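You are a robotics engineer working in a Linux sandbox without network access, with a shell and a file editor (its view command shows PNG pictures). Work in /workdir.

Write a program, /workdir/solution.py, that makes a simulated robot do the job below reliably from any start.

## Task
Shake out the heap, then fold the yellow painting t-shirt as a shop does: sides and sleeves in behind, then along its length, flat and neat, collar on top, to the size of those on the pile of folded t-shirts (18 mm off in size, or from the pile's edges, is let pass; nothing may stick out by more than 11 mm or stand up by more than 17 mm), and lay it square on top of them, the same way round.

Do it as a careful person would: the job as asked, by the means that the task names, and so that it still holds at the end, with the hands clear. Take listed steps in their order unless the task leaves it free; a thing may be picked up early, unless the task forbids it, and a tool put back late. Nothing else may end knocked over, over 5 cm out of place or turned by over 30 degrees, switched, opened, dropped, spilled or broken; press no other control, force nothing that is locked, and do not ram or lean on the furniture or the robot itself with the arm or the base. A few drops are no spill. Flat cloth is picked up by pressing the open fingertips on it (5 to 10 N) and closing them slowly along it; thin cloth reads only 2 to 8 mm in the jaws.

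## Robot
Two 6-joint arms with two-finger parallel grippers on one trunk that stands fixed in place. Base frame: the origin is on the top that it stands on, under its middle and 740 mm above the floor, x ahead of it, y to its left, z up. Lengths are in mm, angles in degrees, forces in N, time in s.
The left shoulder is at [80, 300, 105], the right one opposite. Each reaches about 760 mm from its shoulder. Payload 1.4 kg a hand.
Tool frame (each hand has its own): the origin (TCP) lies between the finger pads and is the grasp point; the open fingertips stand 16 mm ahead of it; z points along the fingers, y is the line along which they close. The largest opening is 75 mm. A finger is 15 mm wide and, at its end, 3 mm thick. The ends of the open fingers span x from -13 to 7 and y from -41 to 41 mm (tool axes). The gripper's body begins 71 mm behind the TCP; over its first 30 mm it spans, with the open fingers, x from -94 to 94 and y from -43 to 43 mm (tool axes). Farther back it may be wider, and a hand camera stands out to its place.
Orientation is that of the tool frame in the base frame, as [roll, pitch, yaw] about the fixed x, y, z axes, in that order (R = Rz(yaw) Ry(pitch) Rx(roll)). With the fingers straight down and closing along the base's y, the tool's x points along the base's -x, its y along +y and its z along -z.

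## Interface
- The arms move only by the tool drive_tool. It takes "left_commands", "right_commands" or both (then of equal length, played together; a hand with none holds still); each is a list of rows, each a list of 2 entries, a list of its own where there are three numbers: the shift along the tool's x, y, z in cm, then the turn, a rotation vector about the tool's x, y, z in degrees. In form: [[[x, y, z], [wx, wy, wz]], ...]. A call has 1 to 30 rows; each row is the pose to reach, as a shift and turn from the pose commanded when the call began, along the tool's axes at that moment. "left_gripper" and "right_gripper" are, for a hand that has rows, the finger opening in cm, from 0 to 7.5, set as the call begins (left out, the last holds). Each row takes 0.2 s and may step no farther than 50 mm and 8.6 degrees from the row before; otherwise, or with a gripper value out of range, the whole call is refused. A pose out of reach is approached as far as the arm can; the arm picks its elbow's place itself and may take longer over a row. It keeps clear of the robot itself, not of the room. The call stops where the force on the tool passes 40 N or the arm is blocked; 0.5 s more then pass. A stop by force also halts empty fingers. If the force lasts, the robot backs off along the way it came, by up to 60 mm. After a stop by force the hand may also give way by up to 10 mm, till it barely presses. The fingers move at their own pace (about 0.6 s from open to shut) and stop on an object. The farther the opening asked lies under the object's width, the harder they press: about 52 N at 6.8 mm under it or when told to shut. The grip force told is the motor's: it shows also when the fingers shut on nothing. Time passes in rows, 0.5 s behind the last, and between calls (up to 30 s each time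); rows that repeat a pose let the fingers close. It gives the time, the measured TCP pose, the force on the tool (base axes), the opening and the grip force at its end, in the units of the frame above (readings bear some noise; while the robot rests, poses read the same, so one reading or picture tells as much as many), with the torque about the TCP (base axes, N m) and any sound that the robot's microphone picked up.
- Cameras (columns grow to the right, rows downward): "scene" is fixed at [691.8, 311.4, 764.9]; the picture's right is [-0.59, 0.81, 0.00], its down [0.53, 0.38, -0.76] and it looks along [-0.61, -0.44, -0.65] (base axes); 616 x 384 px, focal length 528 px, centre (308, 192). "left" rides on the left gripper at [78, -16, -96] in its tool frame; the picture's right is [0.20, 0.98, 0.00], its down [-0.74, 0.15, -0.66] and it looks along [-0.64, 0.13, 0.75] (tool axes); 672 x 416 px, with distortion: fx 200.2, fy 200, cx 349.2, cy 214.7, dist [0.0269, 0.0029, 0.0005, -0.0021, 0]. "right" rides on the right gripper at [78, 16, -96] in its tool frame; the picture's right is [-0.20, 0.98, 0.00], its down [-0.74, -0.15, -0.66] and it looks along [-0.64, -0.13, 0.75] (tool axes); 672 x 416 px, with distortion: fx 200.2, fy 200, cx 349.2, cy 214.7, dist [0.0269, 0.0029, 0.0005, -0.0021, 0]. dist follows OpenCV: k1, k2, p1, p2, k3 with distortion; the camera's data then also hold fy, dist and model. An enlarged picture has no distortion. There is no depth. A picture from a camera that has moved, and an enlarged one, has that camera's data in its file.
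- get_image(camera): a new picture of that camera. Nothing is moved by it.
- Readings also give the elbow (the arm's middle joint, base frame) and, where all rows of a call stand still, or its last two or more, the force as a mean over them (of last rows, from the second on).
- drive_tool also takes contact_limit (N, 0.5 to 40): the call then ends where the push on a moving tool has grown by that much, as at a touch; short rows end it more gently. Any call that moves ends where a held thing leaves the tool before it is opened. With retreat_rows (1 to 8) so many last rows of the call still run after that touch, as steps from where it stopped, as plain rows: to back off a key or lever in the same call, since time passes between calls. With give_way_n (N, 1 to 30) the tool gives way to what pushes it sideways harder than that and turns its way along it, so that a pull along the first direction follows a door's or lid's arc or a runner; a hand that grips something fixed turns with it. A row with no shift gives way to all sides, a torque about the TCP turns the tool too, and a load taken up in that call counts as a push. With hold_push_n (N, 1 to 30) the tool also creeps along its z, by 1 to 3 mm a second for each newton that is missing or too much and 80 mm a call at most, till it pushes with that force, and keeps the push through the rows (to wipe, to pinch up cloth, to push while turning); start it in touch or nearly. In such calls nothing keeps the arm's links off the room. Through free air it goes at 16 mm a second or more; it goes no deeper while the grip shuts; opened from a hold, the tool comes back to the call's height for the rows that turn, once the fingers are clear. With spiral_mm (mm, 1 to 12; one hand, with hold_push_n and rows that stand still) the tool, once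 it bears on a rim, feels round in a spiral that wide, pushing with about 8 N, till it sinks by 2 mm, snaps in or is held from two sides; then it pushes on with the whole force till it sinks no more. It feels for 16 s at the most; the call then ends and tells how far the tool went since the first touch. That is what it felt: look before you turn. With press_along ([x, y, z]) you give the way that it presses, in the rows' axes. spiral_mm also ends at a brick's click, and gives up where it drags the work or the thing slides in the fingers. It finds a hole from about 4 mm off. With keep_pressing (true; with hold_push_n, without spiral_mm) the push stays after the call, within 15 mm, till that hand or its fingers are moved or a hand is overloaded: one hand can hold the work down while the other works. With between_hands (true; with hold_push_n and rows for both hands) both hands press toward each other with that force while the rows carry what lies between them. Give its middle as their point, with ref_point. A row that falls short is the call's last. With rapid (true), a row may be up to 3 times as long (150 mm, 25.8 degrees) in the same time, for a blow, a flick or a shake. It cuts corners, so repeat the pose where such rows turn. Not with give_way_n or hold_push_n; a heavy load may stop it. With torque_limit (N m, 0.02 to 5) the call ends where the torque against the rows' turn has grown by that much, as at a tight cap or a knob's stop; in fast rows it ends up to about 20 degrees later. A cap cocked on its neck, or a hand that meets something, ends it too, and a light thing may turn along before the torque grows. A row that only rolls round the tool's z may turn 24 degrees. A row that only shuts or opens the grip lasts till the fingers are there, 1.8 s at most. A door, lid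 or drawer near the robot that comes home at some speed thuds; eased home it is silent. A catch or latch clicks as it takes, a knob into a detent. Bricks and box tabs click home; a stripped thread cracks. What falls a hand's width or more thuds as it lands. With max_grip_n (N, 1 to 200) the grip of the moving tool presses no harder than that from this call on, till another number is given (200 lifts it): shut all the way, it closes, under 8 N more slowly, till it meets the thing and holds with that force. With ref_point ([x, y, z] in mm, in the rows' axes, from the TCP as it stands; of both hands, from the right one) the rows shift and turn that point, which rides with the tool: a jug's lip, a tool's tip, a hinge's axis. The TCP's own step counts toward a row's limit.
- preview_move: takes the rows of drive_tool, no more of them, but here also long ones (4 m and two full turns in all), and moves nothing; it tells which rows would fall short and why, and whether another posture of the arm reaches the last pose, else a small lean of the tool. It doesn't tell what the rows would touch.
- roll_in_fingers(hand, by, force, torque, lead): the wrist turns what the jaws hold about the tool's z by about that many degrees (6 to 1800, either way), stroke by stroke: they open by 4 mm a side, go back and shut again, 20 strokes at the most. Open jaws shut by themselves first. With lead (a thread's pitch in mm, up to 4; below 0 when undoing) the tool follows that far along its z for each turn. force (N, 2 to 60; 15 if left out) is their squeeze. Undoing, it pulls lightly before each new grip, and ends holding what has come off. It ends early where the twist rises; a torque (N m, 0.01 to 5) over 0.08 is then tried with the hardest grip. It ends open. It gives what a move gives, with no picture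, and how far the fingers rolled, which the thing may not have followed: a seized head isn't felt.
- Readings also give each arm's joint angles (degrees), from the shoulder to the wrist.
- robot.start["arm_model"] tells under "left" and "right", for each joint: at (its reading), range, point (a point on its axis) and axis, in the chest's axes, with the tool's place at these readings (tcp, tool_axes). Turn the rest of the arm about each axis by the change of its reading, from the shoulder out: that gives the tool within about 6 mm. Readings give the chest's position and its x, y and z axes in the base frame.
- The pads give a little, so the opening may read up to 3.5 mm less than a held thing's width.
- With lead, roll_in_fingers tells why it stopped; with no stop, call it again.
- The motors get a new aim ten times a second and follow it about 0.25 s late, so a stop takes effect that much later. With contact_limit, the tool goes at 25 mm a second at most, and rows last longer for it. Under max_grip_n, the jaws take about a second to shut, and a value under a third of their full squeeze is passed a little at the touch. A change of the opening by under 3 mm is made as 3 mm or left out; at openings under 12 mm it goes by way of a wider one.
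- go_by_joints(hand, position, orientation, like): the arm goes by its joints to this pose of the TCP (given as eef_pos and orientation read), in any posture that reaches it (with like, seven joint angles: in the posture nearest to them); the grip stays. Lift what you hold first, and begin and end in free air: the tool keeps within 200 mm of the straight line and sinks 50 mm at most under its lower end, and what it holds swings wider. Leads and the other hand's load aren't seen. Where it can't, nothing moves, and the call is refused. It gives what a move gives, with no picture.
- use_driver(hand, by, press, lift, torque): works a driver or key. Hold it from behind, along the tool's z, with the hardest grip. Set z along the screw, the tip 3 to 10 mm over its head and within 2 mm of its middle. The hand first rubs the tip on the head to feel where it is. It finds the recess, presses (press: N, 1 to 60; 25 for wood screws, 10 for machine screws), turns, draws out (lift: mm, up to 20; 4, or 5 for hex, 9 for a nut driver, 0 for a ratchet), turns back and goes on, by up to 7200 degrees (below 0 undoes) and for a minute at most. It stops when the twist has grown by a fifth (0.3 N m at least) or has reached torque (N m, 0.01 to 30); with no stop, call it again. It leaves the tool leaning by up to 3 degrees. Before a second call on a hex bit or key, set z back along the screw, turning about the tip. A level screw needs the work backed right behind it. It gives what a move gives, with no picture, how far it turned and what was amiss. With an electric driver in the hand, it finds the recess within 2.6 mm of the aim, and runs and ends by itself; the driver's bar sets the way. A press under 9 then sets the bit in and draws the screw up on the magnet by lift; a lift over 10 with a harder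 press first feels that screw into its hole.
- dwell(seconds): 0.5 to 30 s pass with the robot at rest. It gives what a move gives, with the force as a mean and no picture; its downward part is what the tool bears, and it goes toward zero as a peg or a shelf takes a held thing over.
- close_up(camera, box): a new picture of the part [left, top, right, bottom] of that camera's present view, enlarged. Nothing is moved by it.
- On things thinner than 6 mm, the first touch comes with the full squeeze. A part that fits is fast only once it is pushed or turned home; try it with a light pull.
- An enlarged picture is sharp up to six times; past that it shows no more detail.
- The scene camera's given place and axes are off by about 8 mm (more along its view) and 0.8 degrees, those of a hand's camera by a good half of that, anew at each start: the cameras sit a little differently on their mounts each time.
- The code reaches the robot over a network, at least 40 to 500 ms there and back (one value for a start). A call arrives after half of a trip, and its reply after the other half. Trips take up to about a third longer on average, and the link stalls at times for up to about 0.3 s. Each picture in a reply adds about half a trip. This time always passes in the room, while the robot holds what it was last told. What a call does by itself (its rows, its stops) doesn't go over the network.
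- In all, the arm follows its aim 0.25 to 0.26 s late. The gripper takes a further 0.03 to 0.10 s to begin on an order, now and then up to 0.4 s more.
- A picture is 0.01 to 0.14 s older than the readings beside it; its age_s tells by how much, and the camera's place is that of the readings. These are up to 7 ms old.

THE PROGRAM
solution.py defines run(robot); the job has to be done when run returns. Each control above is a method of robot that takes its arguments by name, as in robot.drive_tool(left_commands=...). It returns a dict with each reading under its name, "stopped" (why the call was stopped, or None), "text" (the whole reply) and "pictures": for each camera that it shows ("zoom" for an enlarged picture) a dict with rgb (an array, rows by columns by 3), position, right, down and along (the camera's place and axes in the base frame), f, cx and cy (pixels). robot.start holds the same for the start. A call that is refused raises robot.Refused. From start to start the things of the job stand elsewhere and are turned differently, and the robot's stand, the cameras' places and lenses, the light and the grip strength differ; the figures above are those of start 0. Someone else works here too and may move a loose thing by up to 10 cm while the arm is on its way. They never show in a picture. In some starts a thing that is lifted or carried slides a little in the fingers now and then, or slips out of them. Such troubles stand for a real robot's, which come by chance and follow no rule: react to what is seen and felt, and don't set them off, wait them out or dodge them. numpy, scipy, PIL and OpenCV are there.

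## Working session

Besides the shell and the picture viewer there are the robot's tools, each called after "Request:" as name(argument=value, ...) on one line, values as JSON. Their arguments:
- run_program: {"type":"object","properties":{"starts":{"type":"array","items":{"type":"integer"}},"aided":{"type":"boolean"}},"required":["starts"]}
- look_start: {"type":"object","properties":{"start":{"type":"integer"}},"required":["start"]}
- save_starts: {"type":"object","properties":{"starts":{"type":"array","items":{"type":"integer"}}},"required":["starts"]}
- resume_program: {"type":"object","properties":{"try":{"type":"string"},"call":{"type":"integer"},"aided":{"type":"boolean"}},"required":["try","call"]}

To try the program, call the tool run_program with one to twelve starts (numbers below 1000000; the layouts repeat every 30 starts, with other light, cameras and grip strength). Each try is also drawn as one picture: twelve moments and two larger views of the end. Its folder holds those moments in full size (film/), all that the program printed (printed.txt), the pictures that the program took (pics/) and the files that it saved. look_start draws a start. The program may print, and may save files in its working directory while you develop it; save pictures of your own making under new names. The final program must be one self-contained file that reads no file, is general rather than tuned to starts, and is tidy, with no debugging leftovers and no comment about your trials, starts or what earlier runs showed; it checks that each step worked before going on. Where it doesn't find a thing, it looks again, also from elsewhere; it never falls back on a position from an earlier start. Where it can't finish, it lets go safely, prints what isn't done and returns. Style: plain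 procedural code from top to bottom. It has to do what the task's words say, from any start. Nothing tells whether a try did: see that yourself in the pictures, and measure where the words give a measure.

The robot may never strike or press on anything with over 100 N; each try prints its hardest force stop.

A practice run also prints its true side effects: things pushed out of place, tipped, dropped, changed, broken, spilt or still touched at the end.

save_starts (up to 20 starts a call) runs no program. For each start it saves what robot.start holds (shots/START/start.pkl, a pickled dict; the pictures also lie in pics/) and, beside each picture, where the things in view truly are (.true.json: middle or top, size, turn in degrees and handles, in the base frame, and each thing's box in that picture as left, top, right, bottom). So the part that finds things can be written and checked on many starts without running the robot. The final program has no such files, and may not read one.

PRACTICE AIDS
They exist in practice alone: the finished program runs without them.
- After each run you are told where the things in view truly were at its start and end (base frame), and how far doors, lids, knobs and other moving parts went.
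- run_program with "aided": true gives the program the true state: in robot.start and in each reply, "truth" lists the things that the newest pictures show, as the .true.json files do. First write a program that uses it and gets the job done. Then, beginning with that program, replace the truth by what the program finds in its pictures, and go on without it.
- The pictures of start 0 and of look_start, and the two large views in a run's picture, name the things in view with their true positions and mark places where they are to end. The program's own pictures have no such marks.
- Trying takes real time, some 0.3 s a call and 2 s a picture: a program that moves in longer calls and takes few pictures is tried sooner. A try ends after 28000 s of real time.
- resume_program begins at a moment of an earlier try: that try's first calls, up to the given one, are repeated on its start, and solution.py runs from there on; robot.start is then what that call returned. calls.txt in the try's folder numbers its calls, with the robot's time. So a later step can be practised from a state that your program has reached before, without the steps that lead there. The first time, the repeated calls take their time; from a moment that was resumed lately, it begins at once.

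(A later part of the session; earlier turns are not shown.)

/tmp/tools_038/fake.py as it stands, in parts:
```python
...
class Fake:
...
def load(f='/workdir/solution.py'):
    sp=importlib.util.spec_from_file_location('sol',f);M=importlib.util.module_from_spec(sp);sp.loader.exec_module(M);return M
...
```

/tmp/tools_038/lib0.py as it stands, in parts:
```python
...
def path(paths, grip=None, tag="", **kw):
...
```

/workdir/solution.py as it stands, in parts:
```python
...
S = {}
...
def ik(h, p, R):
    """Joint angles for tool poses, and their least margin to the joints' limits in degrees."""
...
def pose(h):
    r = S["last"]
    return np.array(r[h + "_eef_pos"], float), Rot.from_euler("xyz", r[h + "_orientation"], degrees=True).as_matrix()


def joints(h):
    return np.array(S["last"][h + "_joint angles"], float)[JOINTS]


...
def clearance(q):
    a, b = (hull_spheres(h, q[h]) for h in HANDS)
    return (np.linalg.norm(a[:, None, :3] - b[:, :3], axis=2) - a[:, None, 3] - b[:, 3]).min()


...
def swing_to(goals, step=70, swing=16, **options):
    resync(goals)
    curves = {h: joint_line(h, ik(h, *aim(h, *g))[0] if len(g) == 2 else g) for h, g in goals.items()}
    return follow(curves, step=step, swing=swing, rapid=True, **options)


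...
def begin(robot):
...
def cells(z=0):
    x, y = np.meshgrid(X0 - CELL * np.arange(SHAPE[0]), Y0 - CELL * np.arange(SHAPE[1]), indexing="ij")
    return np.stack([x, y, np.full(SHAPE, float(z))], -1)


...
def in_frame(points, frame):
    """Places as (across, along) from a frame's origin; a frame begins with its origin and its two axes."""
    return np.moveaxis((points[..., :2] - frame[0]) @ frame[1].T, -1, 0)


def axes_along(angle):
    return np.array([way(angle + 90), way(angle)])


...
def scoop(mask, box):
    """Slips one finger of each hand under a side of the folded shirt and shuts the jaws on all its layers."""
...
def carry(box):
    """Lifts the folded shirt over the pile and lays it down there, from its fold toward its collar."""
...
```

```bash
cd /workdir; cat > /tmp/cy.py <<'E'
import sys,os,pickle,numpy as np
sys.path.insert(0,'/workdir/tools');import fake
os.makedirs('/tmp/f_start0',exist_ok=True);os.chdir('/tmp/f_start0')
piles=pickle.load(open('/tmp/piles.pkl','rb'))
for n in range(30):
    M=fake.load(sys.argv[1]);F=fake.Fake(M,n);M.S['dry']=1;M.begin(F);c,ang=piles[n]
    M.S['pile']=(np.array(c),M.axes_along(ang),np.array([100.,115]))
    box=(np.array([367.,-20]),M.axes_along(3),np.array([100.,118]))
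    u,v=M.in_frame(M.cells(),box);mask=(np.abs(u)<98)&(np.abs(v)<118)
    M.swing_to(M.CLOSE);L=[];M.log=lambda *a:L.append(' '.join(map(str,a)))
    def show(tag=''):
        L.append((tag,M.clearance({h:M.joints(h) for h in M.HANDS}),[round(np.degrees(np.arccos(-M.pose(h)[1][2,2]))) for h in M.HANDS],[round(float(M.ik(h,*M.pose(h))[1])) for h in M.HANDS]))
    M.show=show
    ft=M.fingertips
    M.fingertips=lambda h:ft(h)+[0,0,0]
    ok=M.scoop(mask,box);ok2=M.carry(box)
    print(n,c,ang,ok,ok2,[l for l in L if isinstance(l,str) and l.startswith('placed')][0].split('}')[1][:40],'minclear',round(min(l[1] for l in L if not isinstance(l,str))),[(l[2],l[3]) for l in L if l[0]=='carry'][1:])
E
python3 /tmp/cy.py /workdir/solution.py 2>&1 | cut -c1-220
```

```text
0 [357.0, 412.0] 7.0 True True  slant 0.08 far 131 minclear 95 [([23, 86], [6, 12]), ([33, 69], [9, 22]), ([33, 69], [9, 30])]
1 [322.0, 417.0] 8.0 True True  slant 0.08 far 131 minclear 88 [([21, 82], [6, 11]), ([33, 69], [8, 34]), ([33, 69], [8, 41])]
2 [346.0, 387.0] -4.0 True True  slant 0.08 far 131 minclear 91 [([22, 78], [6, 13]), ([39, 69], [9, 40]), ([39, 69], [8, 45])]
3 [324.0, 383.0] -7.0 True True  slant 0.08 far 131 minclear 88 [([21, 74], [6, 9]), ([39, 69], [9, 45]), ([39, 69], [8, 44])]
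4 [377.0, 358.0] -9.0 True True  slant 0.08 far 131 minclear 87 [([24, 77], [7, 10]), ([47, 68], [8, 42]), ([44, 68], [9, 47])]
5 [380.0, 424.0] -1.0 True True  slant 0.08 far 131 minclear 88 [([26, 87], [7, 10]), ([28, 70], [8, 9]), ([28, 69], [9, 9])]
6 [323.0, 410.0] -8.0 True True  slant 0.08 far 131 minclear 74 [([21, 77], [5, 10]), ([30, 69], [10, 34]), ([30, 69], [9, 38])]
7 [367.0, 352.0] -3.0 True True  slant 0.08 far 131 minclear 95 [([23, 77], [7, 12]), ([50, 68], [8, 47]), ([47, 68], [9, 48])]
8 [331.0, 463.0] 1.0 True True  slant 0.11 far 128 minclear 60 [([23, 87], [6, 8]), ([22, 72], [8, 11]), ([22, 70], [9, 11])]
9 [368.0, 426.0] 4.0 True True  slant 0.08 far 131 minclear 93 [([25, 87], [7, 10]), ([28, 69], [9, 8]), ([30, 69], [8, 15])]
10 [310.0, 400.0] 10.0 True True  slant 0.08 far 131 minclear 93 [([20, 80], [6, 13]), ([36, 69], [9, 43]), ([36, 69], [9, 42])]
11 [336.0, 338.0] -2.0 True True  slant 0.08 far 131 minclear 95 [([20, 73], [5, 13]), ([50, 68], [10, 47]), ([50, 68], [9, 46])]
12 [330.0, 361.0] -11.0 True True  slant 0.08 far 131 minclear 86 [([21, 73], [6, 14]), ([44, 68], [8, 46]), ([41, 69], [9, 45])]
13 [368.0, 339.0] -13.0 True True  slant 0.08 far 131 minclear 87 [([23, 74], [6, 13]), ([47, 68], [9, 46]), ([47, 68], [8, 47])]
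14 [336.0, 415.0] 3.0 True True  slant 0.08 far 131 minclear 92 [([22, 82], [6, 11]), ([33, 69], [8, 29]), ([33, 69], [8, 35])]
15 [329.0, 342.0] 27.0 True True  slant 0.08 far 131 minclear 95 [([19, 82], [6, 8]), ([55, 68], [17, 40]), ([55, 68], [16, 41])]
16 [325.0, 445.0] -16.0 True True  slant 0.08 far 131 minclear 43 [([22, 80], [5, 10]), ([19, 70], [8, 12]), ([19, 70], [8, 13])]
17 [357.0, 429.0] 4.0 True True  slant 0.08 far 131 minclear 94 [([24, 87], [7, 9]), ([28, 69], [9, 11]), ([30, 69], [8, 18])]
18 [343.0, 411.0] -7.0 True True  slant 0.08 far 131 minclear 85 [([23, 80], [7, 11]), ([30, 69], [9, 26]), ([30, 69], [9, 30])]
19 [339.0, 429.0] -6.0 True True  slant 0.08 far 131 minclear 76 [([23, 82], [6, 13]), ([28, 69], [8, 16]), ([28, 69], [9, 21])]
20 [378.0, 331.0] -4.0 True True  slant 0.08 far 131 minclear 95 [([23, 75], [6, 10]), ([55, 68], [9, 45]), ([55, 68], [8, 46])]
21 [379.0, 379.0] -11.0 True True  slant 0.08 far 131 minclear 84 [([24, 79], [5, 14]), ([39, 69], [8, 28]), ([36, 69], [9, 32])]
22 [334.0, 450.0] -21.0 True True  slant 0.08 far 131 minclear 35 [([23, 80], [6, 10]), ([14, 71], [9, 10]), ([14, 72], [9, 10])]
23 [359.0, 364.0] 21.0 True True  slant 0.08 far 131 minclear 95 [([21, 85], [6, 11]), ([55, 68], [10, 38]), ([55, 68], [10, 47])]
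24 [375.0, 373.0] 0.0 True True  slant 0.08 far 131 minclear 95 [([24, 81], [7, 13]), ([44, 69], [8, 36]), ([44, 69], [8, 43])]
25 [333.0, 325.0] -16.0 True True  slant 0.08 far 131 minclear 87 [([20, 68], [5, 8]), ([47, 68], [8, 47]), ([44, 68], [9, 47])]
26 [390.0, 431.0] 9.0 True True  slant 0.23 far 116 minclear 89 [([25, 87], [7, 9]), ([28, 71], [9, 8]), ([30, 70], [8, 9])]
27 [368.0, 417.0] 17.0 True True  slant 0.17 far 122 minclear 82 [([23, 87], [7, 9]), ([39, 69], [8, 14]), ([39, 69], [8, 23])]
28 [393.0, 401.0] 6.0 True True  slant 0.08 far 131 minclear 95 [([26, 87], [7, 10]), ([36, 69], [9, 11]), ([36, 69], [9, 20])]
29 [334.0, 375.0] 16.0 True True  slant 0.08 far 131 minclear 95 [([20, 80], [5, 9]), ([44, 69], [9, 45]), ([44, 69], [9, 44])]
```

```bash
cd /workdir; cat /tmp/tools_038/lib[1-7].py /tmp/tools_038/dev.py > /tmp/old.py; python3 /tmp/cy.py /tmp/old.py 2>&1 | cut -c1-220 | awk '$1==8||$1==16||$1==22||$1==6||$1==19||$1==26'; grep -h "^carry t" runs/034_start172/log.txt runs/038_start226/log.txt | cut -c1-200; grep -h "NOTE" runs/03[3-8]*/log.txt | sed 's/[0-9.]\+/N/g' | cut -c1-150| sort | uniq -c | sort -rn | head
```

```text
6 [323.0, 410.0] -8.0 True True  far 115 minclear 82 [([19, 78], [6, 10]), ([30, 69], [9, 24]), ([30, 69], [10, 29])]
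8 [331.0, 463.0] 1.0 True True  far 85 minclear 56 [([19, 87], [6, 9]), ([19, 74], [9, 10]), ([22, 73], [8, 11])]
16 [325.0, 445.0] -16.0 True True  far 115 minclear 50 [([20, 82], [6, 12]), ([17, 71], [9, 9]), ([19, 71], [8, 12])]
19 [339.0, 429.0] -6.0 True True  far 115 minclear 81 [([21, 84], [7, 10]), ([25, 70], [9, 12]), ([28, 69], [8, 11])]
22 [334.0, 450.0] -21.0 True True  far 115 minclear 42 [([21, 82], [6, 12]), ([11, 73], [10, 8]), ([14, 73], [9, 9])]
26 [390.0, 431.0] 9.0 True True  far 70 minclear 91 [([20, 87], [6, 8]), ([25, 76], [8, 10]), ([28, 73], [8, 9])]
carry t=636.8/3059 | l [360 148 206] e[-1  0  1]/0 tilt55 F[-3 -2 -2] o6.8 g48 | r [349 -21 203] e[-1  0  4]/1 tilt59 F[-6 -1 -1] o5.6 g44 c125 
carry t=641.8/3109 | l [439 481 214] e[ 0  3 -1]/1 tilt22 F[-7 -3 -4] o6.5 g46 | r [371 342 194] e[ 2 -1  8]/1 tilt80 F[-2 -3  0] o5.4 g44 c77 
carry t=645.5/3149 | l [357 531  76] e[-3 -2 -3]/1 tilt8 F[0 0 4] o6.5 g46 | r [288 383  73] e[-3 -1 -6]/2 tilt76 F[-2 -8  2] o5.4 g43 c51 
carry t=647.3/3173 | l [346 535  74] e[-7  1 -2]/3 tilt12 F[8 2 5] o6.5 g46 | r [274 391  74] e[-4 -2 -7]/3 tilt77 F[5 8 1] o5.4 g43 c41 
carry t=400.7/1877 | l [347 160 197] e[1 0 2]/0 tilt53 F[-1  0 -3] o8.5 g41 | r [359   6 206] e[-2  0  0]/1 tilt58 F[-2 -1 -2] o9.0 g44 c110 
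carry t=406.4/1934 | l [416 475 210] e[3 4 1]/2 tilt19 F[-5 -4 -5] o7.7 g44 | r [378 345 194] e[2 0 3]/1 tilt81 F[-7 -8 -2] o8.8 g43 c67 
carry t=410.9/1982 | l [330 514  75] e[-2 -2 -2]/1 tilt15 F[0 0 5] o7.8 g44 | r [288 374  69] e[-1 -3 -4]/1 tilt73 F[-3 -6  1] o8.8 g43 c58 
carry t=413.6/2016 | l [318 515  73] e[-6  1 -1]/2 tilt16 F[4 2 4] o7.8 g44 | r [276 376  66] e[-3  0 -3]/1 tilt72 F[-2 -6  1] o8.8 g43 c54 
     18      NOTE left hand out of reach, approached as far as the arm can: row N (row N: the arm can't take that pose from this posture; short by N mm and N 
     12      NOTE stopped in row N (left hand): the force on the tool passed its limit at N N (the readings are from after the stop); the commanded pose is no
      8      NOTE right hand out of reach, approached as far as the arm can: row N (row N: the arm can't take that pose from this posture; short by N mm and N
      4      NOTE right hand out of reach, approached as far as the arm can: row N (row N: the arm would meet the robot's body; short by N mm and N degrees)
      1      NOTE stopped in row N (right hand): the force on the tool passed its limit at N N (the readings are from after the stop); the commanded pose is n
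      1      NOTE stopped in row N (left hand): the held thing left the tool; the commanded pose is now the measured one
      1      NOTE left hand out of reach, approached as far as the arm can: row N (row N: the arm would meet the robot's body; short by N mm and N degrees)
      1      NOTE left hand out of reach, approached as far as the arm can: row N (row N: joint N at its end (N is at the shoulder); short by N mm and N degre
```

Request:
run_program(starts=[244,245,248,249,255,256,259,262,263,266,267,268], aided=true)

```text
start 244: the program ran to its end; ended at 496 s after 318 calls; force stops 0; side effects: none; picture: runs/039_start244/film.png
truly, at the start (base frame, mm): yellow painting t-shirt middle [225.0, 79.0, 35.0], its own corners (two of the hem, then the upper outer ends) [[220.0, -2.0, 2.0], [202.0, 74.0, 1.0], [323.0, 96.0, 1.0], [152.0, 18.0, 3.0]], the middle of its top edge [278.0, 170.0, 2.0], 17% lying open; folded red t-shirt middle [377.0, 358.0, 31.0], turned 81.0 degrees; folded blue t-shirt middle [368.0, 362.0, 10.0], turned 79.0 degrees
truly, at the end (base frame, mm): yellow painting t-shirt middle [324.0, 0.0, 20.0], its own corners (two of the hem, then the upper outer ends) [[364.0, -178.0, 10.0], [284.0, -42.0, 1.0], [311.0, -107.0, 14.0], [316.0, -24.0, 51.0]], the middle of its top edge [273.0, 123.0, 2.0], 23% lying open; folded red t-shirt middle [376.0, 358.0, 31.0], turned 81.0 degrees
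Not done: the t-shirt is not yet folded and on the pile.

start 245: the program ran to its end; ended at 490 s after 256 calls; force stops 0; side effects: none; picture: runs/039_start245/film.png
truly, at the start (base frame, mm): yellow painting t-shirt middle [225.0, 79.0, 35.0], its own corners (two of the hem, then the upper outer ends) [[220.0, -2.0, 2.0], [202.0, 74.0, 1.0], [323.0, 96.0, 1.0], [152.0, 18.0, 3.0]], the middle of its top edge [278.0, 170.0, 2.0], 17% lying open; folded red t-shirt middle [380.0, 424.0, 31.0], turned 89.0 degrees; folded blue t-shirt middle [371.0, 422.0, 10.0], turned 86.0 degrees
truly, at the end (base frame, mm): yellow painting t-shirt middle [427.0, -10.0, 6.0], its own corners (two of the hem, then the upper outer ends) [[216.0, -140.0, 4.0], [234.0, 175.0, 12.0], [520.0, 240.0, 2.0], [517.0, -214.0, 18.0]], the middle of its top edge [576.0, -26.0, -29.0], 72% lying open
Not done: the t-shirt is not yet folded and on the pile.

start 248: the program ran to its end; ended at 418 s after 220 calls; force stops 0; side effects: none; picture: runs/039_start248/film.png
truly, at the start (base frame, mm): yellow painting t-shirt middle [225.0, 79.0, 35.0], its own corners (two of the hem, then the upper outer ends) [[220.0, -2.0, 2.0], [202.0, 74.0, 1.0], [323.0, 96.0, 1.0], [152.0, 18.0, 3.0]], the middle of its top edge [278.0, 170.0, 2.0], 17% lying open; folded red t-shirt middle [331.0, 463.0, 31.0], turned 91.0 degrees; folded blue t-shirt middle [322.0, 458.0, 10.0], turned 89.0 degrees
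truly, at the end (base frame, mm): yellow painting t-shirt middle [335.0, 460.0, 53.0], its own corners (two of the hem, then the upper outer ends) [[261.0, 434.0, 51.0], [276.0, 507.0, 55.0], [286.0, 542.0, 58.0], [288.0, 431.0, 51.0]], the middle of its top edge [210.0, 456.0, 42.0], 30% lying open
Done: the t-shirt lies folded on the pile.

start 249: the program ran to its end; ended at 475 s after 273 calls; force stops 1, the hardest at 40 N; side effects: none; picture: runs/039_start249/film.png
truly, at the start (base frame, mm): yellow painting t-shirt middle [225.0, 79.0, 35.0], its own corners (two of the hem, then the upper outer ends) [[220.0, -2.0, 2.0], [202.0, 74.0, 1.0], [323.0, 96.0, 1.0], [152.0, 18.0, 3.0]], the middle of its top edge [278.0, 170.0, 2.0], 17% lying open; folded red t-shirt middle [368.0, 426.0, 31.0], turned 94.0 degrees; folded blue t-shirt middle [357.0, 419.0, 10.0], turned 92.0 degrees
truly, at the end (base frame, mm): yellow painting t-shirt middle [327.0, -45.0, 18.0], its own corners (two of the hem, then the upper outer ends) [[353.0, -199.0, 4.0], [359.0, -243.0, 9.0], [390.0, -59.0, 1.0], [189.0, 18.0, 1.0]], the middle of its top edge [338.0, 90.0, 14.0], 41% lying open
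Not done: the t-shirt is not yet folded and on the pile.

start 255: the program ran to its end; ended at 531 s after 309 calls; force stops 0; side effects: none; picture: runs/039_start255/film.png
truly, at the start (base frame, mm): yellow painting t-shirt middle [225.0, 79.0, 35.0], its own corners (two of the hem, then the upper outer ends) [[220.0, -2.0, 2.0], [202.0, 74.0, 1.0], [323.0, 96.0, 1.0], [152.0, 18.0, 3.0]], the middle of its top edge [278.0, 170.0, 2.0], 17% lying open; folded red t-shirt middle [329.0, 342.0, 31.0], turned 117.0 degrees; folded blue t-shirt middle [322.0, 334.0, 10.0], turned 114.0 degrees
truly, at the end (base frame, mm): yellow painting t-shirt middle [334.0, 352.0, 52.0], its own corners (two of the hem, then the upper outer ends) [[289.0, 286.0, 49.0], [296.0, 349.0, 52.0], [270.0, 374.0, 48.0], [309.0, 273.0, 52.0]], the middle of its top edge [211.0, 299.0, 40.0], 31% lying open; folded red t-shirt middle [328.0, 342.0, 31.0], turned 117.0 degrees; folded blue t-shirt middle [322.0, 334.0, 10.0], turned 114.0 degrees
Done: the t-shirt lies folded on the pile.

start 256: the program ran to its end; ended at 481 s after 270 calls; force stops 0; side effects: none; picture: runs/039_start256/film.png
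truly, at the start (base frame, mm): yellow painting t-shirt middle [245.0, 61.0, 35.0], its own corners (two of the hem, then the upper outer ends) [[250.0, 142.0, 2.0], [268.0, 66.0, 1.0], [147.0, 44.0, 1.0], [318.0, 122.0, 3.0]], the middle of its top edge [192.0, -30.0, 2.0], 17% lying open; folded red t-shirt middle [325.0, 445.0, 31.0], turned 74.0 degrees; folded blue t-shirt middle [316.0, 446.0, 10.0], turned 71.0 degrees
truly, at the end (base frame, mm): yellow painting t-shirt middle [337.0, 443.0, 54.0], its own corners (two of the hem, then the upper outer ends) [[302.0, 367.0, 53.0], [285.0, 472.0, 51.0], [325.0, 503.0, 51.0], [316.0, 335.0, 50.0]], the middle of its top edge [226.0, 469.0, 45.0], 29% lying open
Done: the t-shirt lies folded on the pile.

start 259: the program ran to its end; ended at 437 s after 264 calls; force stops 1, the hardest at 40 N; side effects: none; picture: runs/039_start259/film.png
truly, at the start (base frame, mm): yellow painting t-shirt middle [245.0, 61.0, 35.0], its own corners (two of the hem, then the upper outer ends) [[250.0, 142.0, 2.0], [268.0, 66.0, 1.0], [147.0, 44.0, 1.0], [318.0, 122.0, 3.0]], the middle of its top edge [192.0, -30.0, 2.0], 17% lying open; folded red t-shirt middle [339.0, 429.0, 31.0], turned 84.0 degrees; folded blue t-shirt middle [329.0, 431.0, 10.0], turned 82.0 degrees
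truly, at the end (base frame, mm): yellow painting t-shirt middle [345.0, 430.0, 55.0], its own corners (two of the hem, then the upper outer ends) [[245.0, 401.0, 49.0], [276.0, 461.0, 53.0], [313.0, 502.0, 52.0], [340.0, 336.0, 53.0]], the middle of its top edge [220.0, 431.0, 42.0], 28% lying open
Done: the t-shirt lies folded on the pile.

start 262: the program ran to its end; ended at 497 s after 256 calls; force stops 0; side effects: none; picture: runs/039_start262/film.png
truly, at the start (base frame, mm): yellow painting t-shirt middle [225.0, 79.0, 35.0], its own corners (two of the hem, then the upper outer ends) [[220.0, -2.0, 2.0], [202.0, 74.0, 1.0], [323.0, 96.0, 1.0], [152.0, 18.0, 3.0]], the middle of its top edge [278.0, 170.0, 2.0], 17% lying open; folded red t-shirt middle [334.0, 450.0, 31.0], turned 69.0 degrees; folded blue t-shirt middle [324.0, 448.0, 10.0], turned 67.0 degrees
truly, at the end (base frame, mm): yellow painting t-shirt middle [339.0, 455.0, 54.0], its own corners (two of the hem, then the upper outer ends) [[274.0, 454.0, 51.0], [283.0, 486.0, 54.0], [327.0, 509.0, 51.0], [275.0, 380.0, 49.0]], the middle of its top edge [223.0, 501.0, 42.0], 28% lying open
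Done: the t-shirt lies folded on the pile.

start 263: the program ran to its end; ended at 726 s after 396 calls; force stops 0; side effects: none; picture: runs/039_start263/film.png
truly, at the start (base frame, mm): yellow painting t-shirt middle [225.0, 79.0, 35.0], its own corners (two of the hem, then the upper outer ends) [[220.0, -2.0, 2.0], [202.0, 74.0, 1.0], [323.0, 96.0, 1.0], [152.0, 18.0, 3.0]], the middle of its top edge [278.0, 170.0, 2.0], 17% lying open; folded red t-shirt middle [359.0, 364.0, 31.0], turned 111.0 degrees; folded blue t-shirt middle [350.0, 353.0, 10.0], turned 108.0 degrees
truly, at the end (base frame, mm): yellow painting t-shirt middle [363.0, 371.0, 53.0], its own corners (two of the hem, then the upper outer ends) [[327.0, 302.0, 45.0], [313.0, 400.0, 57.0], [297.0, 395.0, 50.0], [345.0, 296.0, 55.0]], the middle of its top edge [244.0, 330.0, 42.0], 30% lying open; folded red t-shirt middle [359.0, 365.0, 31.0], turned 111.0 degrees
Done: the t-shirt lies folded on the pile.

start 266: the program ran to its end; ended at 476 s after 287 calls; force stops 1, the hardest at 40 N; side effects: none; picture: runs/039_start266/film.png
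truly, at the start (base frame, mm): yellow painting t-shirt middle [245.0, 61.0, 35.0], its own corners (two of the hem, then the upper outer ends) [[250.0, 142.0, 2.0], [268.0, 66.0, 1.0], [147.0, 44.0, 1.0], [318.0, 122.0, 3.0]], the middle of its top edge [192.0, -30.0, 2.0], 17% lying open; folded red t-shirt middle [390.0, 431.0, 31.0], turned 99.0 degrees; folded blue t-shirt middle [378.0, 419.0, 10.0], turned 96.0 degrees
truly, at the end (base frame, mm): yellow painting t-shirt middle [322.0, -34.0, 16.0], its own corners (two of the hem, then the upper outer ends) [[224.0, -121.0, 11.0], [298.0, -176.0, 2.0], [389.0, -103.0, 1.0], [370.0, 77.0, 23.0]], the middle of its top edge [359.0, 102.0, 2.0], 33% lying open
Not done: the t-shirt is not yet folded and on the pile.

start 267: the program ran to its end; ended at 496 s after 314 calls; force stops 0; side effects: none; picture: runs/039_start267/film.png
truly, at the start (base frame, mm): yellow painting t-shirt middle [225.0, 79.0, 35.0], its own corners (two of the hem, then the upper outer ends) [[220.0, -2.0, 2.0], [202.0, 74.0, 1.0], [323.0, 96.0, 1.0], [152.0, 18.0, 3.0]], the middle of its top edge [278.0, 170.0, 2.0], 17% lying open; folded red t-shirt middle [368.0, 417.0, 31.0], turned 107.0 degrees; folded blue t-shirt middle [359.0, 404.0, 10.0], turned 104.0 degrees
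truly, at the end (base frame, mm): yellow painting t-shirt middle [374.0, 424.0, 52.0], its own corners (two of the hem, then the upper outer ends) [[396.0, 364.0, 59.0], [329.0, 443.0, 58.0], [316.0, 437.0, 49.0], [356.0, 337.0, 51.0]], the middle of its top edge [250.0, 389.0, 43.0], 31% lying open
Done: the t-shirt lies folded on the pile.

start 268: the program ran to its end; ended at 474 s after 301 calls; force stops 0; side effects: none; picture: runs/039_start268/film.png
truly, at the start (base frame, mm): yellow painting t-shirt middle [225.0, 79.0, 35.0], its own corners (two of the hem, then the upper outer ends) [[220.0, -2.0, 2.0], [202.0, 74.0, 1.0], [323.0, 96.0, 1.0], [152.0, 18.0, 3.0]], the middle of its top edge [278.0, 170.0, 2.0], 17% lying open; folded red t-shirt middle [393.0, 401.0, 31.0], turned 96.0 degrees; folded blue t-shirt middle [381.0, 392.0, 10.0], turned 93.0 degrees
truly, at the end (base frame, mm): yellow painting t-shirt middle [399.0, 407.0, 53.0], its own corners (two of the hem, then the upper outer ends) [[333.0, 386.0, 52.0], [357.0, 468.0, 54.0], [361.0, 452.0, 57.0], [380.0, 356.0, 70.0]], the middle of its top edge [274.0, 393.0, 43.0], 29% lying open
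Done: the t-shirt lies folded on the pile.
```

```bash
cd /workdir; for d in runs/039_start*; do echo "== $d"; f=$d/log.txt; grep -E "ONPILE|FIT|RESULT|STOP|Traceback|^draw \[|PACKET|STRIP|flap|ends|leant|NOTE" $f | cut -c1-200; grep "TC " $f | tail -1; done; python3 /tmp/prof.py 039 | grep '^\['; python3 /tmp/lay.py 039
```

```text
== runs/039_start244
STRIP [397 -17] 3 [208 252] [  4. 209.]
PACKET [367 -24] -4 [213 239] [7. 4.] 760.0
   ends [223. 198.]
   flap 2.0
ONPILE laid [[10, -12], [19, -2], [-1, 3], [1, -7]] size [222 235] off [-1 -2] 0.2 out [13. 13.]
draw [1 1] 1 8
ONPILE drawn [[8, -11], [17, 0], [-3, 0], [0, -7]] size [218 235] off [-1  1] -0.6 out [13. 10.]
ONPILE patted [[9, -8], [24, 2], [0, 5], [0, 0]] size [226 246] off [-2  0] -2.8 out [9. 9.]
FIT edges [ 7. 18. -0.  4.] size [11.  0.] out [9. 9.] up 6.0
RESULT 0.9069320117541713 443.8
ONPILE patted [[8, -8], [24, 2], [0, 5], [0, 0]] size [227 246] off [-2  0] -2.9 out [9. 9.]
   TC [[105, 104], [108, -107], [-105, -100], [-119, 118]] red [375.0, 358.0, 31.0] -9.0 top 73.0
== runs/039_start245
     NOTE right hand out of reach, approached as far as the arm can: row 1 (row 1: the arm can't take that pose from this posture; short by 0.0 mm and 4.0 degrees)
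     NOTE left hand out of reach, approached as far as the arm can: row 1 (row 1: the arm can't take that pose from this posture; short by 0.0 mm and 3.0 degrees)
== runs/039_start248
     NOTE right hand out of reach, approached as far as the arm can: row 4 (row 4: the arm would meet the robot's body; short by 4.0 mm and 0.0 degrees)
     NOTE left hand out of reach, approached as far as the arm can: row 1 (row 1: joint 4 at its end (1 is at the shoulder); short by 10.0 mm and 1.0 degrees)
STRIP [392  -3] -1 [208 252] [ 13. 209.]
PACKET [366  -4] 4 [206 243] [4. 5.] 768.0
   ends [208. 204.]
   flap 8.0
ONPILE laid [[6, -4], [-6, -5], [-12, 1], [0, 0]] size [203 241] off [0 0] 6.1 out [3. 8.]
ONPILE patted [[6, -2], [3, -3], [-8, 4], [9, 2]] size [212 246] off [-3  0] 4.3 out [4. 7.]
FIT edges [ 3.  8. -3.  4.] size [-2.  0.] out [4. 7.] up 7.0
RESULT 0.4828659779845031 414.9
   TC [[-119, 95], [99, 116], [98, -101], [-117, -111]] red [331.0, 463.0, 31.0] 1.0 top 73.0
== runs/039_start249
     NOTE left hand out of reach, approached as far as the arm can: row 1 (row 1: the arm can't take that pose from this posture; short by 0.0 mm and 4.0 degrees)
STRIP [392 -29] -3 [205 256] [  9. 207.]
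PACKET [365 -24] -1 [206 238] [8. 7.] 620.0
   ends [217. 202.]
   flap 2.0
scoop t=341.1/1639 | l [313  66  34] e[  0 -23   0]/1 tilt55 F[ 0 -1 -2] o41.5 g0 | r [ 314 -122   26] e[ 0 25  1]/2 tilt53 F[-1 -1  1] o42.9 g0 c144 STOP stopped in row 6 (right hand): the force on t
     NOTE stopped in row 6 (right hand): the force on the tool passed its limit at 40 N (the readings are from after the stop); the commanded pose is now the measured one
ONPILE laid [[8, -13], [6, -5], [-11, -1], [0, -4]] size [212 231] off [-1 -3] 3.6 out [11.  5.]
ONPILE patted [[7, -10], [8, -3], [-14, 3], [-1, -1]] size [213 238] off [-3 -3] 3.7 out [11.  5.]
FIT edges [ 2.  6. -5.  3.] size [-3. -8.] out [11.  5.] up inf
RESULT inf 446.3
ONPILE patted [[6, -10], [10, -3], [-15, 3], [0, -1]] size [213 238] off [-4 -3] 3.9 out [11.  4.]
   TC [[-105, 105], [112, 107], [73, -114], [-114, -98]] red [368.0, 426.0, 31.0] 4.0 top 79.0
== runs/039_start255
     NOTE left hand out of reach, approached as far as the arm can: row 1 (row 1: the arm can't take that pose from this posture; short by 0.0 mm and 3.0 degrees)
STRIP [383 -60] 2 [205 257] [  4. 211.]
PACKET [362 -50] 11 [203 255] [9. 5.] 448.0
   ends [206. 219.]
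   flap 0.0
ONPILE laid [[1, 3], [14, 5], [-15, 4], [12, -1]] size [216 249] off [-10   3] 3.8 out [5. 4.]
draw [1 1] 0 6
draw [ 1 -1] 0 14
ONPILE drawn [[5, 2], [-4, 6], [-2, 7], [-3, 3]] size [209 249] off [3 0] 2.5 out [10.  4.]
ONPILE patted [[8, 6], [-3, 8], [1, 2], [-3, 4]] size [212 254] off [3 2] 1.8 out [8. 4.]
FIT edges [ 7. -3.  8.  4.] size [-4.  8.] out [8. 4.] up 5.0
RESULT 0.594251737069146 528.4
   TC [[-95, 128], [109, 125], [113, -114], [-108, -102]] red [328.0, 342.0, 31.0] 27.0 top 71.0
== runs/039_start256
STRIP [391 -18] 0 [210 260] [  7. 205.]
PACKET [370 -16] 1 [207 234] [8. 2.] 456.0
   ends [216. 200.]
   flap 4.0
ONPILE laid [[20, -8], [1, 7], [-4, -2], [-31, -7]] size [207 234] off [12  1] -1.9 out [12.  8.]
draw [-1  1] 0 9
draw [-1 -1] 0 14
ONPILE drawn [[9, -3], [12, 3], [-6, -1], [-18, 0]] size [210 236] off [3 1] -2.8 out [10.  4.]
ONPILE patted [[10, -3], [12, 5], [-6, 0], [-14, 2]] size [213 242] off [2 1] -2.4 out [11.  3.]
FIT edges [6. 6. 4. 2.] size [-3. -2.] out [11.  3.] up 5.0
RESULT 0.8315021521028901 478.6
   TC [[124, 101], [90, -117], [-82, -104], [-107, 116]] red [326.0, 442.0, 31.0] -19.0 top 74.0
== runs/039_start259
     NOTE right hand out of reach, approached as far as the arm can: row 1 (row 1: the arm can't take that pose from this posture; short by 0.0 mm and 3.0 degrees)
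STRIP [395   6] 2 [203 254] [  5. 217.]
PACKET [372   9] 6 [200 237] [6. 3.] 376.0
   ends [207. 193.]
   flap 0.0
scoop t=318.5/1542 | l [315 104  23] e[  2 -28   1]/0 tilt53 F[-1  0  1] o43.3 g0 | r [331 -88  32] e[-5 25 -2]/0 tilt55 F[0 1 0] o42.9 g0 c148 STOP stopped in row 5 (left hand): the force on the tool
     NOTE stopped in row 5 (left hand): the force on the tool passed its limit at 40 N (the readings are from after the stop); the commanded pose is now the measured one
ONPILE laid [[-1, -10], [15, -8], [-10, 1], [-1, 0]] size [208 234] off [-5 -4] -0.1 out [8. 3.]
draw [1 1] 0 9
ONPILE drawn [[5, -11], [2, -8], [-6, 1], [-5, -3]] size [206 231] off [ 0 -4] 1.8 out [5. 5.]
ONPILE patted [[5, -10], [3, -4], [-6, 4], [-3, 2]] size [210 236] off [-1 -5] 2.0 out [3. 6.]
FIT edges [ 2.  2. -6.  4.] size [ -5. -10.] out [3. 6.] up 7.0
RESULT 0.5709908847702331 434.9
   TC [[107, 110], [96, -108], [-93, -105], [-94, 113]] red [338.0, 429.0, 31.0] -6.0 top 74.0
== runs/039_start262
STRIP [393 -22] -1 [210 257] [  1. 209.]
PACKET [369 -14] 4 [204 242] [4. 6.] 696.0
   ends [207. 203.]
   flap 26.0
ONPILE laid [[9, -9], [3, -13], [-1, -4], [-9, -1]] size [211 227] off [ 5 -2] -0.2 out [7. 5.]
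ONPILE patted [[10, -7], [3, -11], [1, 2], [-14, 3]] size [211 235] off [ 6 -5] -1.8 out [5. 3.]
FIT edges [ 8. -1. -9.  3.] size [ -4. -10.] out [5. 3.] up 8.0
RESULT 0.5579249751379964 494.6
   TC [[112, 111], [106, -106], [-94, -109], [-106, 87]] red [334.0, 450.0, 31.0] -21.0 top 80.0
== runs/039_start263
STRIP [395 -31] 2 [204 239] [  4. 212.]
PACKET [364 -35] 2 [197 238] [6. 7.] 532.0
   ends [199. 198.]
   flap 2.0
ONPILE laid [[0, -6], [12, 6], [-10, 5], [11, -15]] size [218 234] off [-8  4] 3.3 out [ 2. 11.]
draw [1 1] 0 6
draw [ 1 -1] 0 11
ONPILE drawn [[5, -4], [0, 10], [-8, 9], [-3, -13]] size [211 240] off [1 4] 2.9 out [ 4. 14.]
draw [1 1] 1 7
draw [-1 -1] 1 12
ONPILE drawn [[6, -3], [1, 5], [-6, 6], [-5, -5]] size [213 242] off [1 1] 1.7 out [3. 7.]
ONPILE patted [[7, -2], [3, 6], [0, 2], [-1, -3]] size [216 244] off [0 1] 1.6 out [1. 2.]
FIT edges [6. 2. 4. 1.] size [ 0. -2.] out [1. 2.] up 6.5
RESULT 0.29545454545454547 724.1
   TC [[-96, 126], [104, 112], [102, -124], [-97, -108]] red [359.0, 365.0, 31.0] 21.0 top 74.0
== runs/039_start266
     NOTE right hand out of reach, approached as far as the arm can: row 1 (row 1: the arm can't take that pose from this posture; short by 0.0 mm and 3.0 degrees)
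STRIP [394  -7] 2 [206 251] [  7. 208.]
PACKET [371  -2] 9 [204 231] [9. 6.] 308.0
   ends [216. 195.]
   flap 10.0
scoop t=331.0/1691 | l [306  80  30] e[  4 -21   2]/1 tilt54 F[0 0 1] o41.6 g0 | r [334 -98  34] e[-4 20  0]/0 tilt55 F[0 0 0] o41.9 g0 c137 STOP stopped in row 6 (left hand): the force on the tool pa
     NOTE stopped in row 6 (left hand): the force on the tool passed its limit at 40 N (the readings are from after the stop); the commanded pose is now the measured one
ONPILE laid [[-2, -12], [22, -11], [-10, -2], [-13, -14]] size [205 229] off [-4 -3] -6.4 out [11.  5.]
draw [1 1] 0 13
ONPILE drawn [[0, -11], [13, -8], [-7, -2], [-15, -16]] size [203 229] off [ 0 -1] -4.9 out [9. 7.]
ONPILE patted [[0, -8], [13, -6], [1, 3], [-16, -8]] size [205 241] off [ 0 -4] -6.5 out [11.  6.]
FIT edges [ 1.  6. -7.  1.] size [-10.  -5.] out [11.  6.] up 7.0
RESULT 0.8192713833525505 447.2
ONPILE patted [[0, -8], [14, -6], [-7, 2], [-15, -8]] size [206 238] off [-1 -3] -5.4 out [10.  6.]
   TC [[-117, 105], [106, 107], [94, -109], [-88, -97]] red [390.0, 432.0, 31.0] 9.0 top 75.0
== runs/039_start267
STRIP [396 -18] -2 [203 253] [ 10. 208.]
PACKET [369  -5] 4 [206 244] [4. 9.] 580.0
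   ends [206. 209.]
   flap 6.0
ONPILE laid [[2, -4], [24, -7], [-8, 2], [6, 4]] size [225 240] off [-9 -3] -1.3 out [5. 3.]
draw [1 1] 0 11
draw [ 1 -1] 0 7
ONPILE drawn [[8, -6], [12, -10], [6, 4], [-8, 5]] size [223 238] off [ 2 -6] -3.1 out [3. 6.]
draw [1 1] 1 5
draw [-1  1] 1 8
ONPILE drawn [[10, 0], [9, -3], [8, -2], [-5, 0]] size [220 239] off [4 0] -2.3 out [3. 2.]
ONPILE patted [[12, 1], [10, -1], [7, 2], [0, 2]] size [227 247] off [1 0] -0.6 out [2. 3.]
FIT edges [11.  8.  1.  3.] size [11.  0.] out [2. 3.] up 5.0
RESULT 0.6270281129026168 493.3
   TC [[-99, 108], [107, 122], [122, -99], [-106, -103]] red [368.0, 417.0, 31.0] 17.0 top 73.0
== runs/039_start268
     NOTE left hand out of reach, approached as far as the arm can: row 1 (row 1: the arm can't take that pose from this posture; short by 0.0 mm and 3.0 degrees)
STRIP [391 -25] -1 [209 258] [  4. 205.]
PACKET [368 -18] 5 [203 238] [8. 9.] 436.0
   ends [214. 196.]
   flap 10.0
ONPILE laid [[11, -9], [19, -11], [-8, 4], [4, 3]] size [217 241] off [-5 -6] 2.7 out [11.  2.]
draw [1 1] 1 7
draw [-1  1] 1 8
ONPILE drawn [[11, -1], [15, -5], [-2, -4], [-4, -3]] size [213 231] off [0 2] 0.7 out [12.  7.]
ONPILE patted [[12, 1], [15, -5], [0, 0], [-1, -1]] size [219 240] off [0 1] -0.1 out [7. 6.]
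FIT edges [10. 11. -0.  0.] size [ 5. -6.] out [7. 6.] up 4.0
RESULT 0.5415048659779643 471.9
   TC [[-112, 92], [112, 116], [103, -107], [-110, -104]] red [393.0, 402.0, 31.0] 5.0 top 75.0
[176. 186. 191. 199. 204. 206. 207. 208. 207. 205. 206. 206. 198.]
[195. 196. 202. 202. 203. 207. 209. 208. 212.]
[201. 206. 209. 212. 215. 218. 219. 218. 218. 229. 236. 232. 229. 230.
pile x y ang | far | latfar latnear | farL farR nearL nearR | len dlaid dpat | w dw | pkang
039_start266   389   432     9   116   -12     2   -12   -11    -2   -14   231    -2    10   204     1     9
039_start267   365   416    18   125   -11    -7    -4    -7     2     4   244    -4     3   206    21     4
039_start262   335   455   -20   131     3     4    -9   -13    -4    -1   242   -15    -7   204     7     4
039_start256   328   448   -15   131    10    14    -8     7    -2    -7   234     0     8   207     6     1
039_start244   375   359    -8   131    -4    -1   -12    -2     3    -7   239    -4     7   213    13    -4
039_start259   336   430    -5   131    -8    -4   -10    -8     1     0   237    -3    -1   200    10     6
039_start248   328   462     2   131     6    -6    -4    -5     1     0   243    -2     3   206     6     4
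039_start249   367   428     5   131     1    -6   -13    -5    -1    -4   238    -7     0   206     7    -1
039_start268   390   402     7   131    -4    -6    -9   -11     4     3   238     3     2   203    16     5
039_start263   359   364    22   131    -6   -10    -6     6     5   -15   238    -4     6   197    19     2
039_start255   327   343    28   131    -6   -14     3     5     4    -1   255    -6    -1   203     9    11
               354   413     4   129    -3    -3    -8    -4     1    -4   240    -4     3   204    10     4
```

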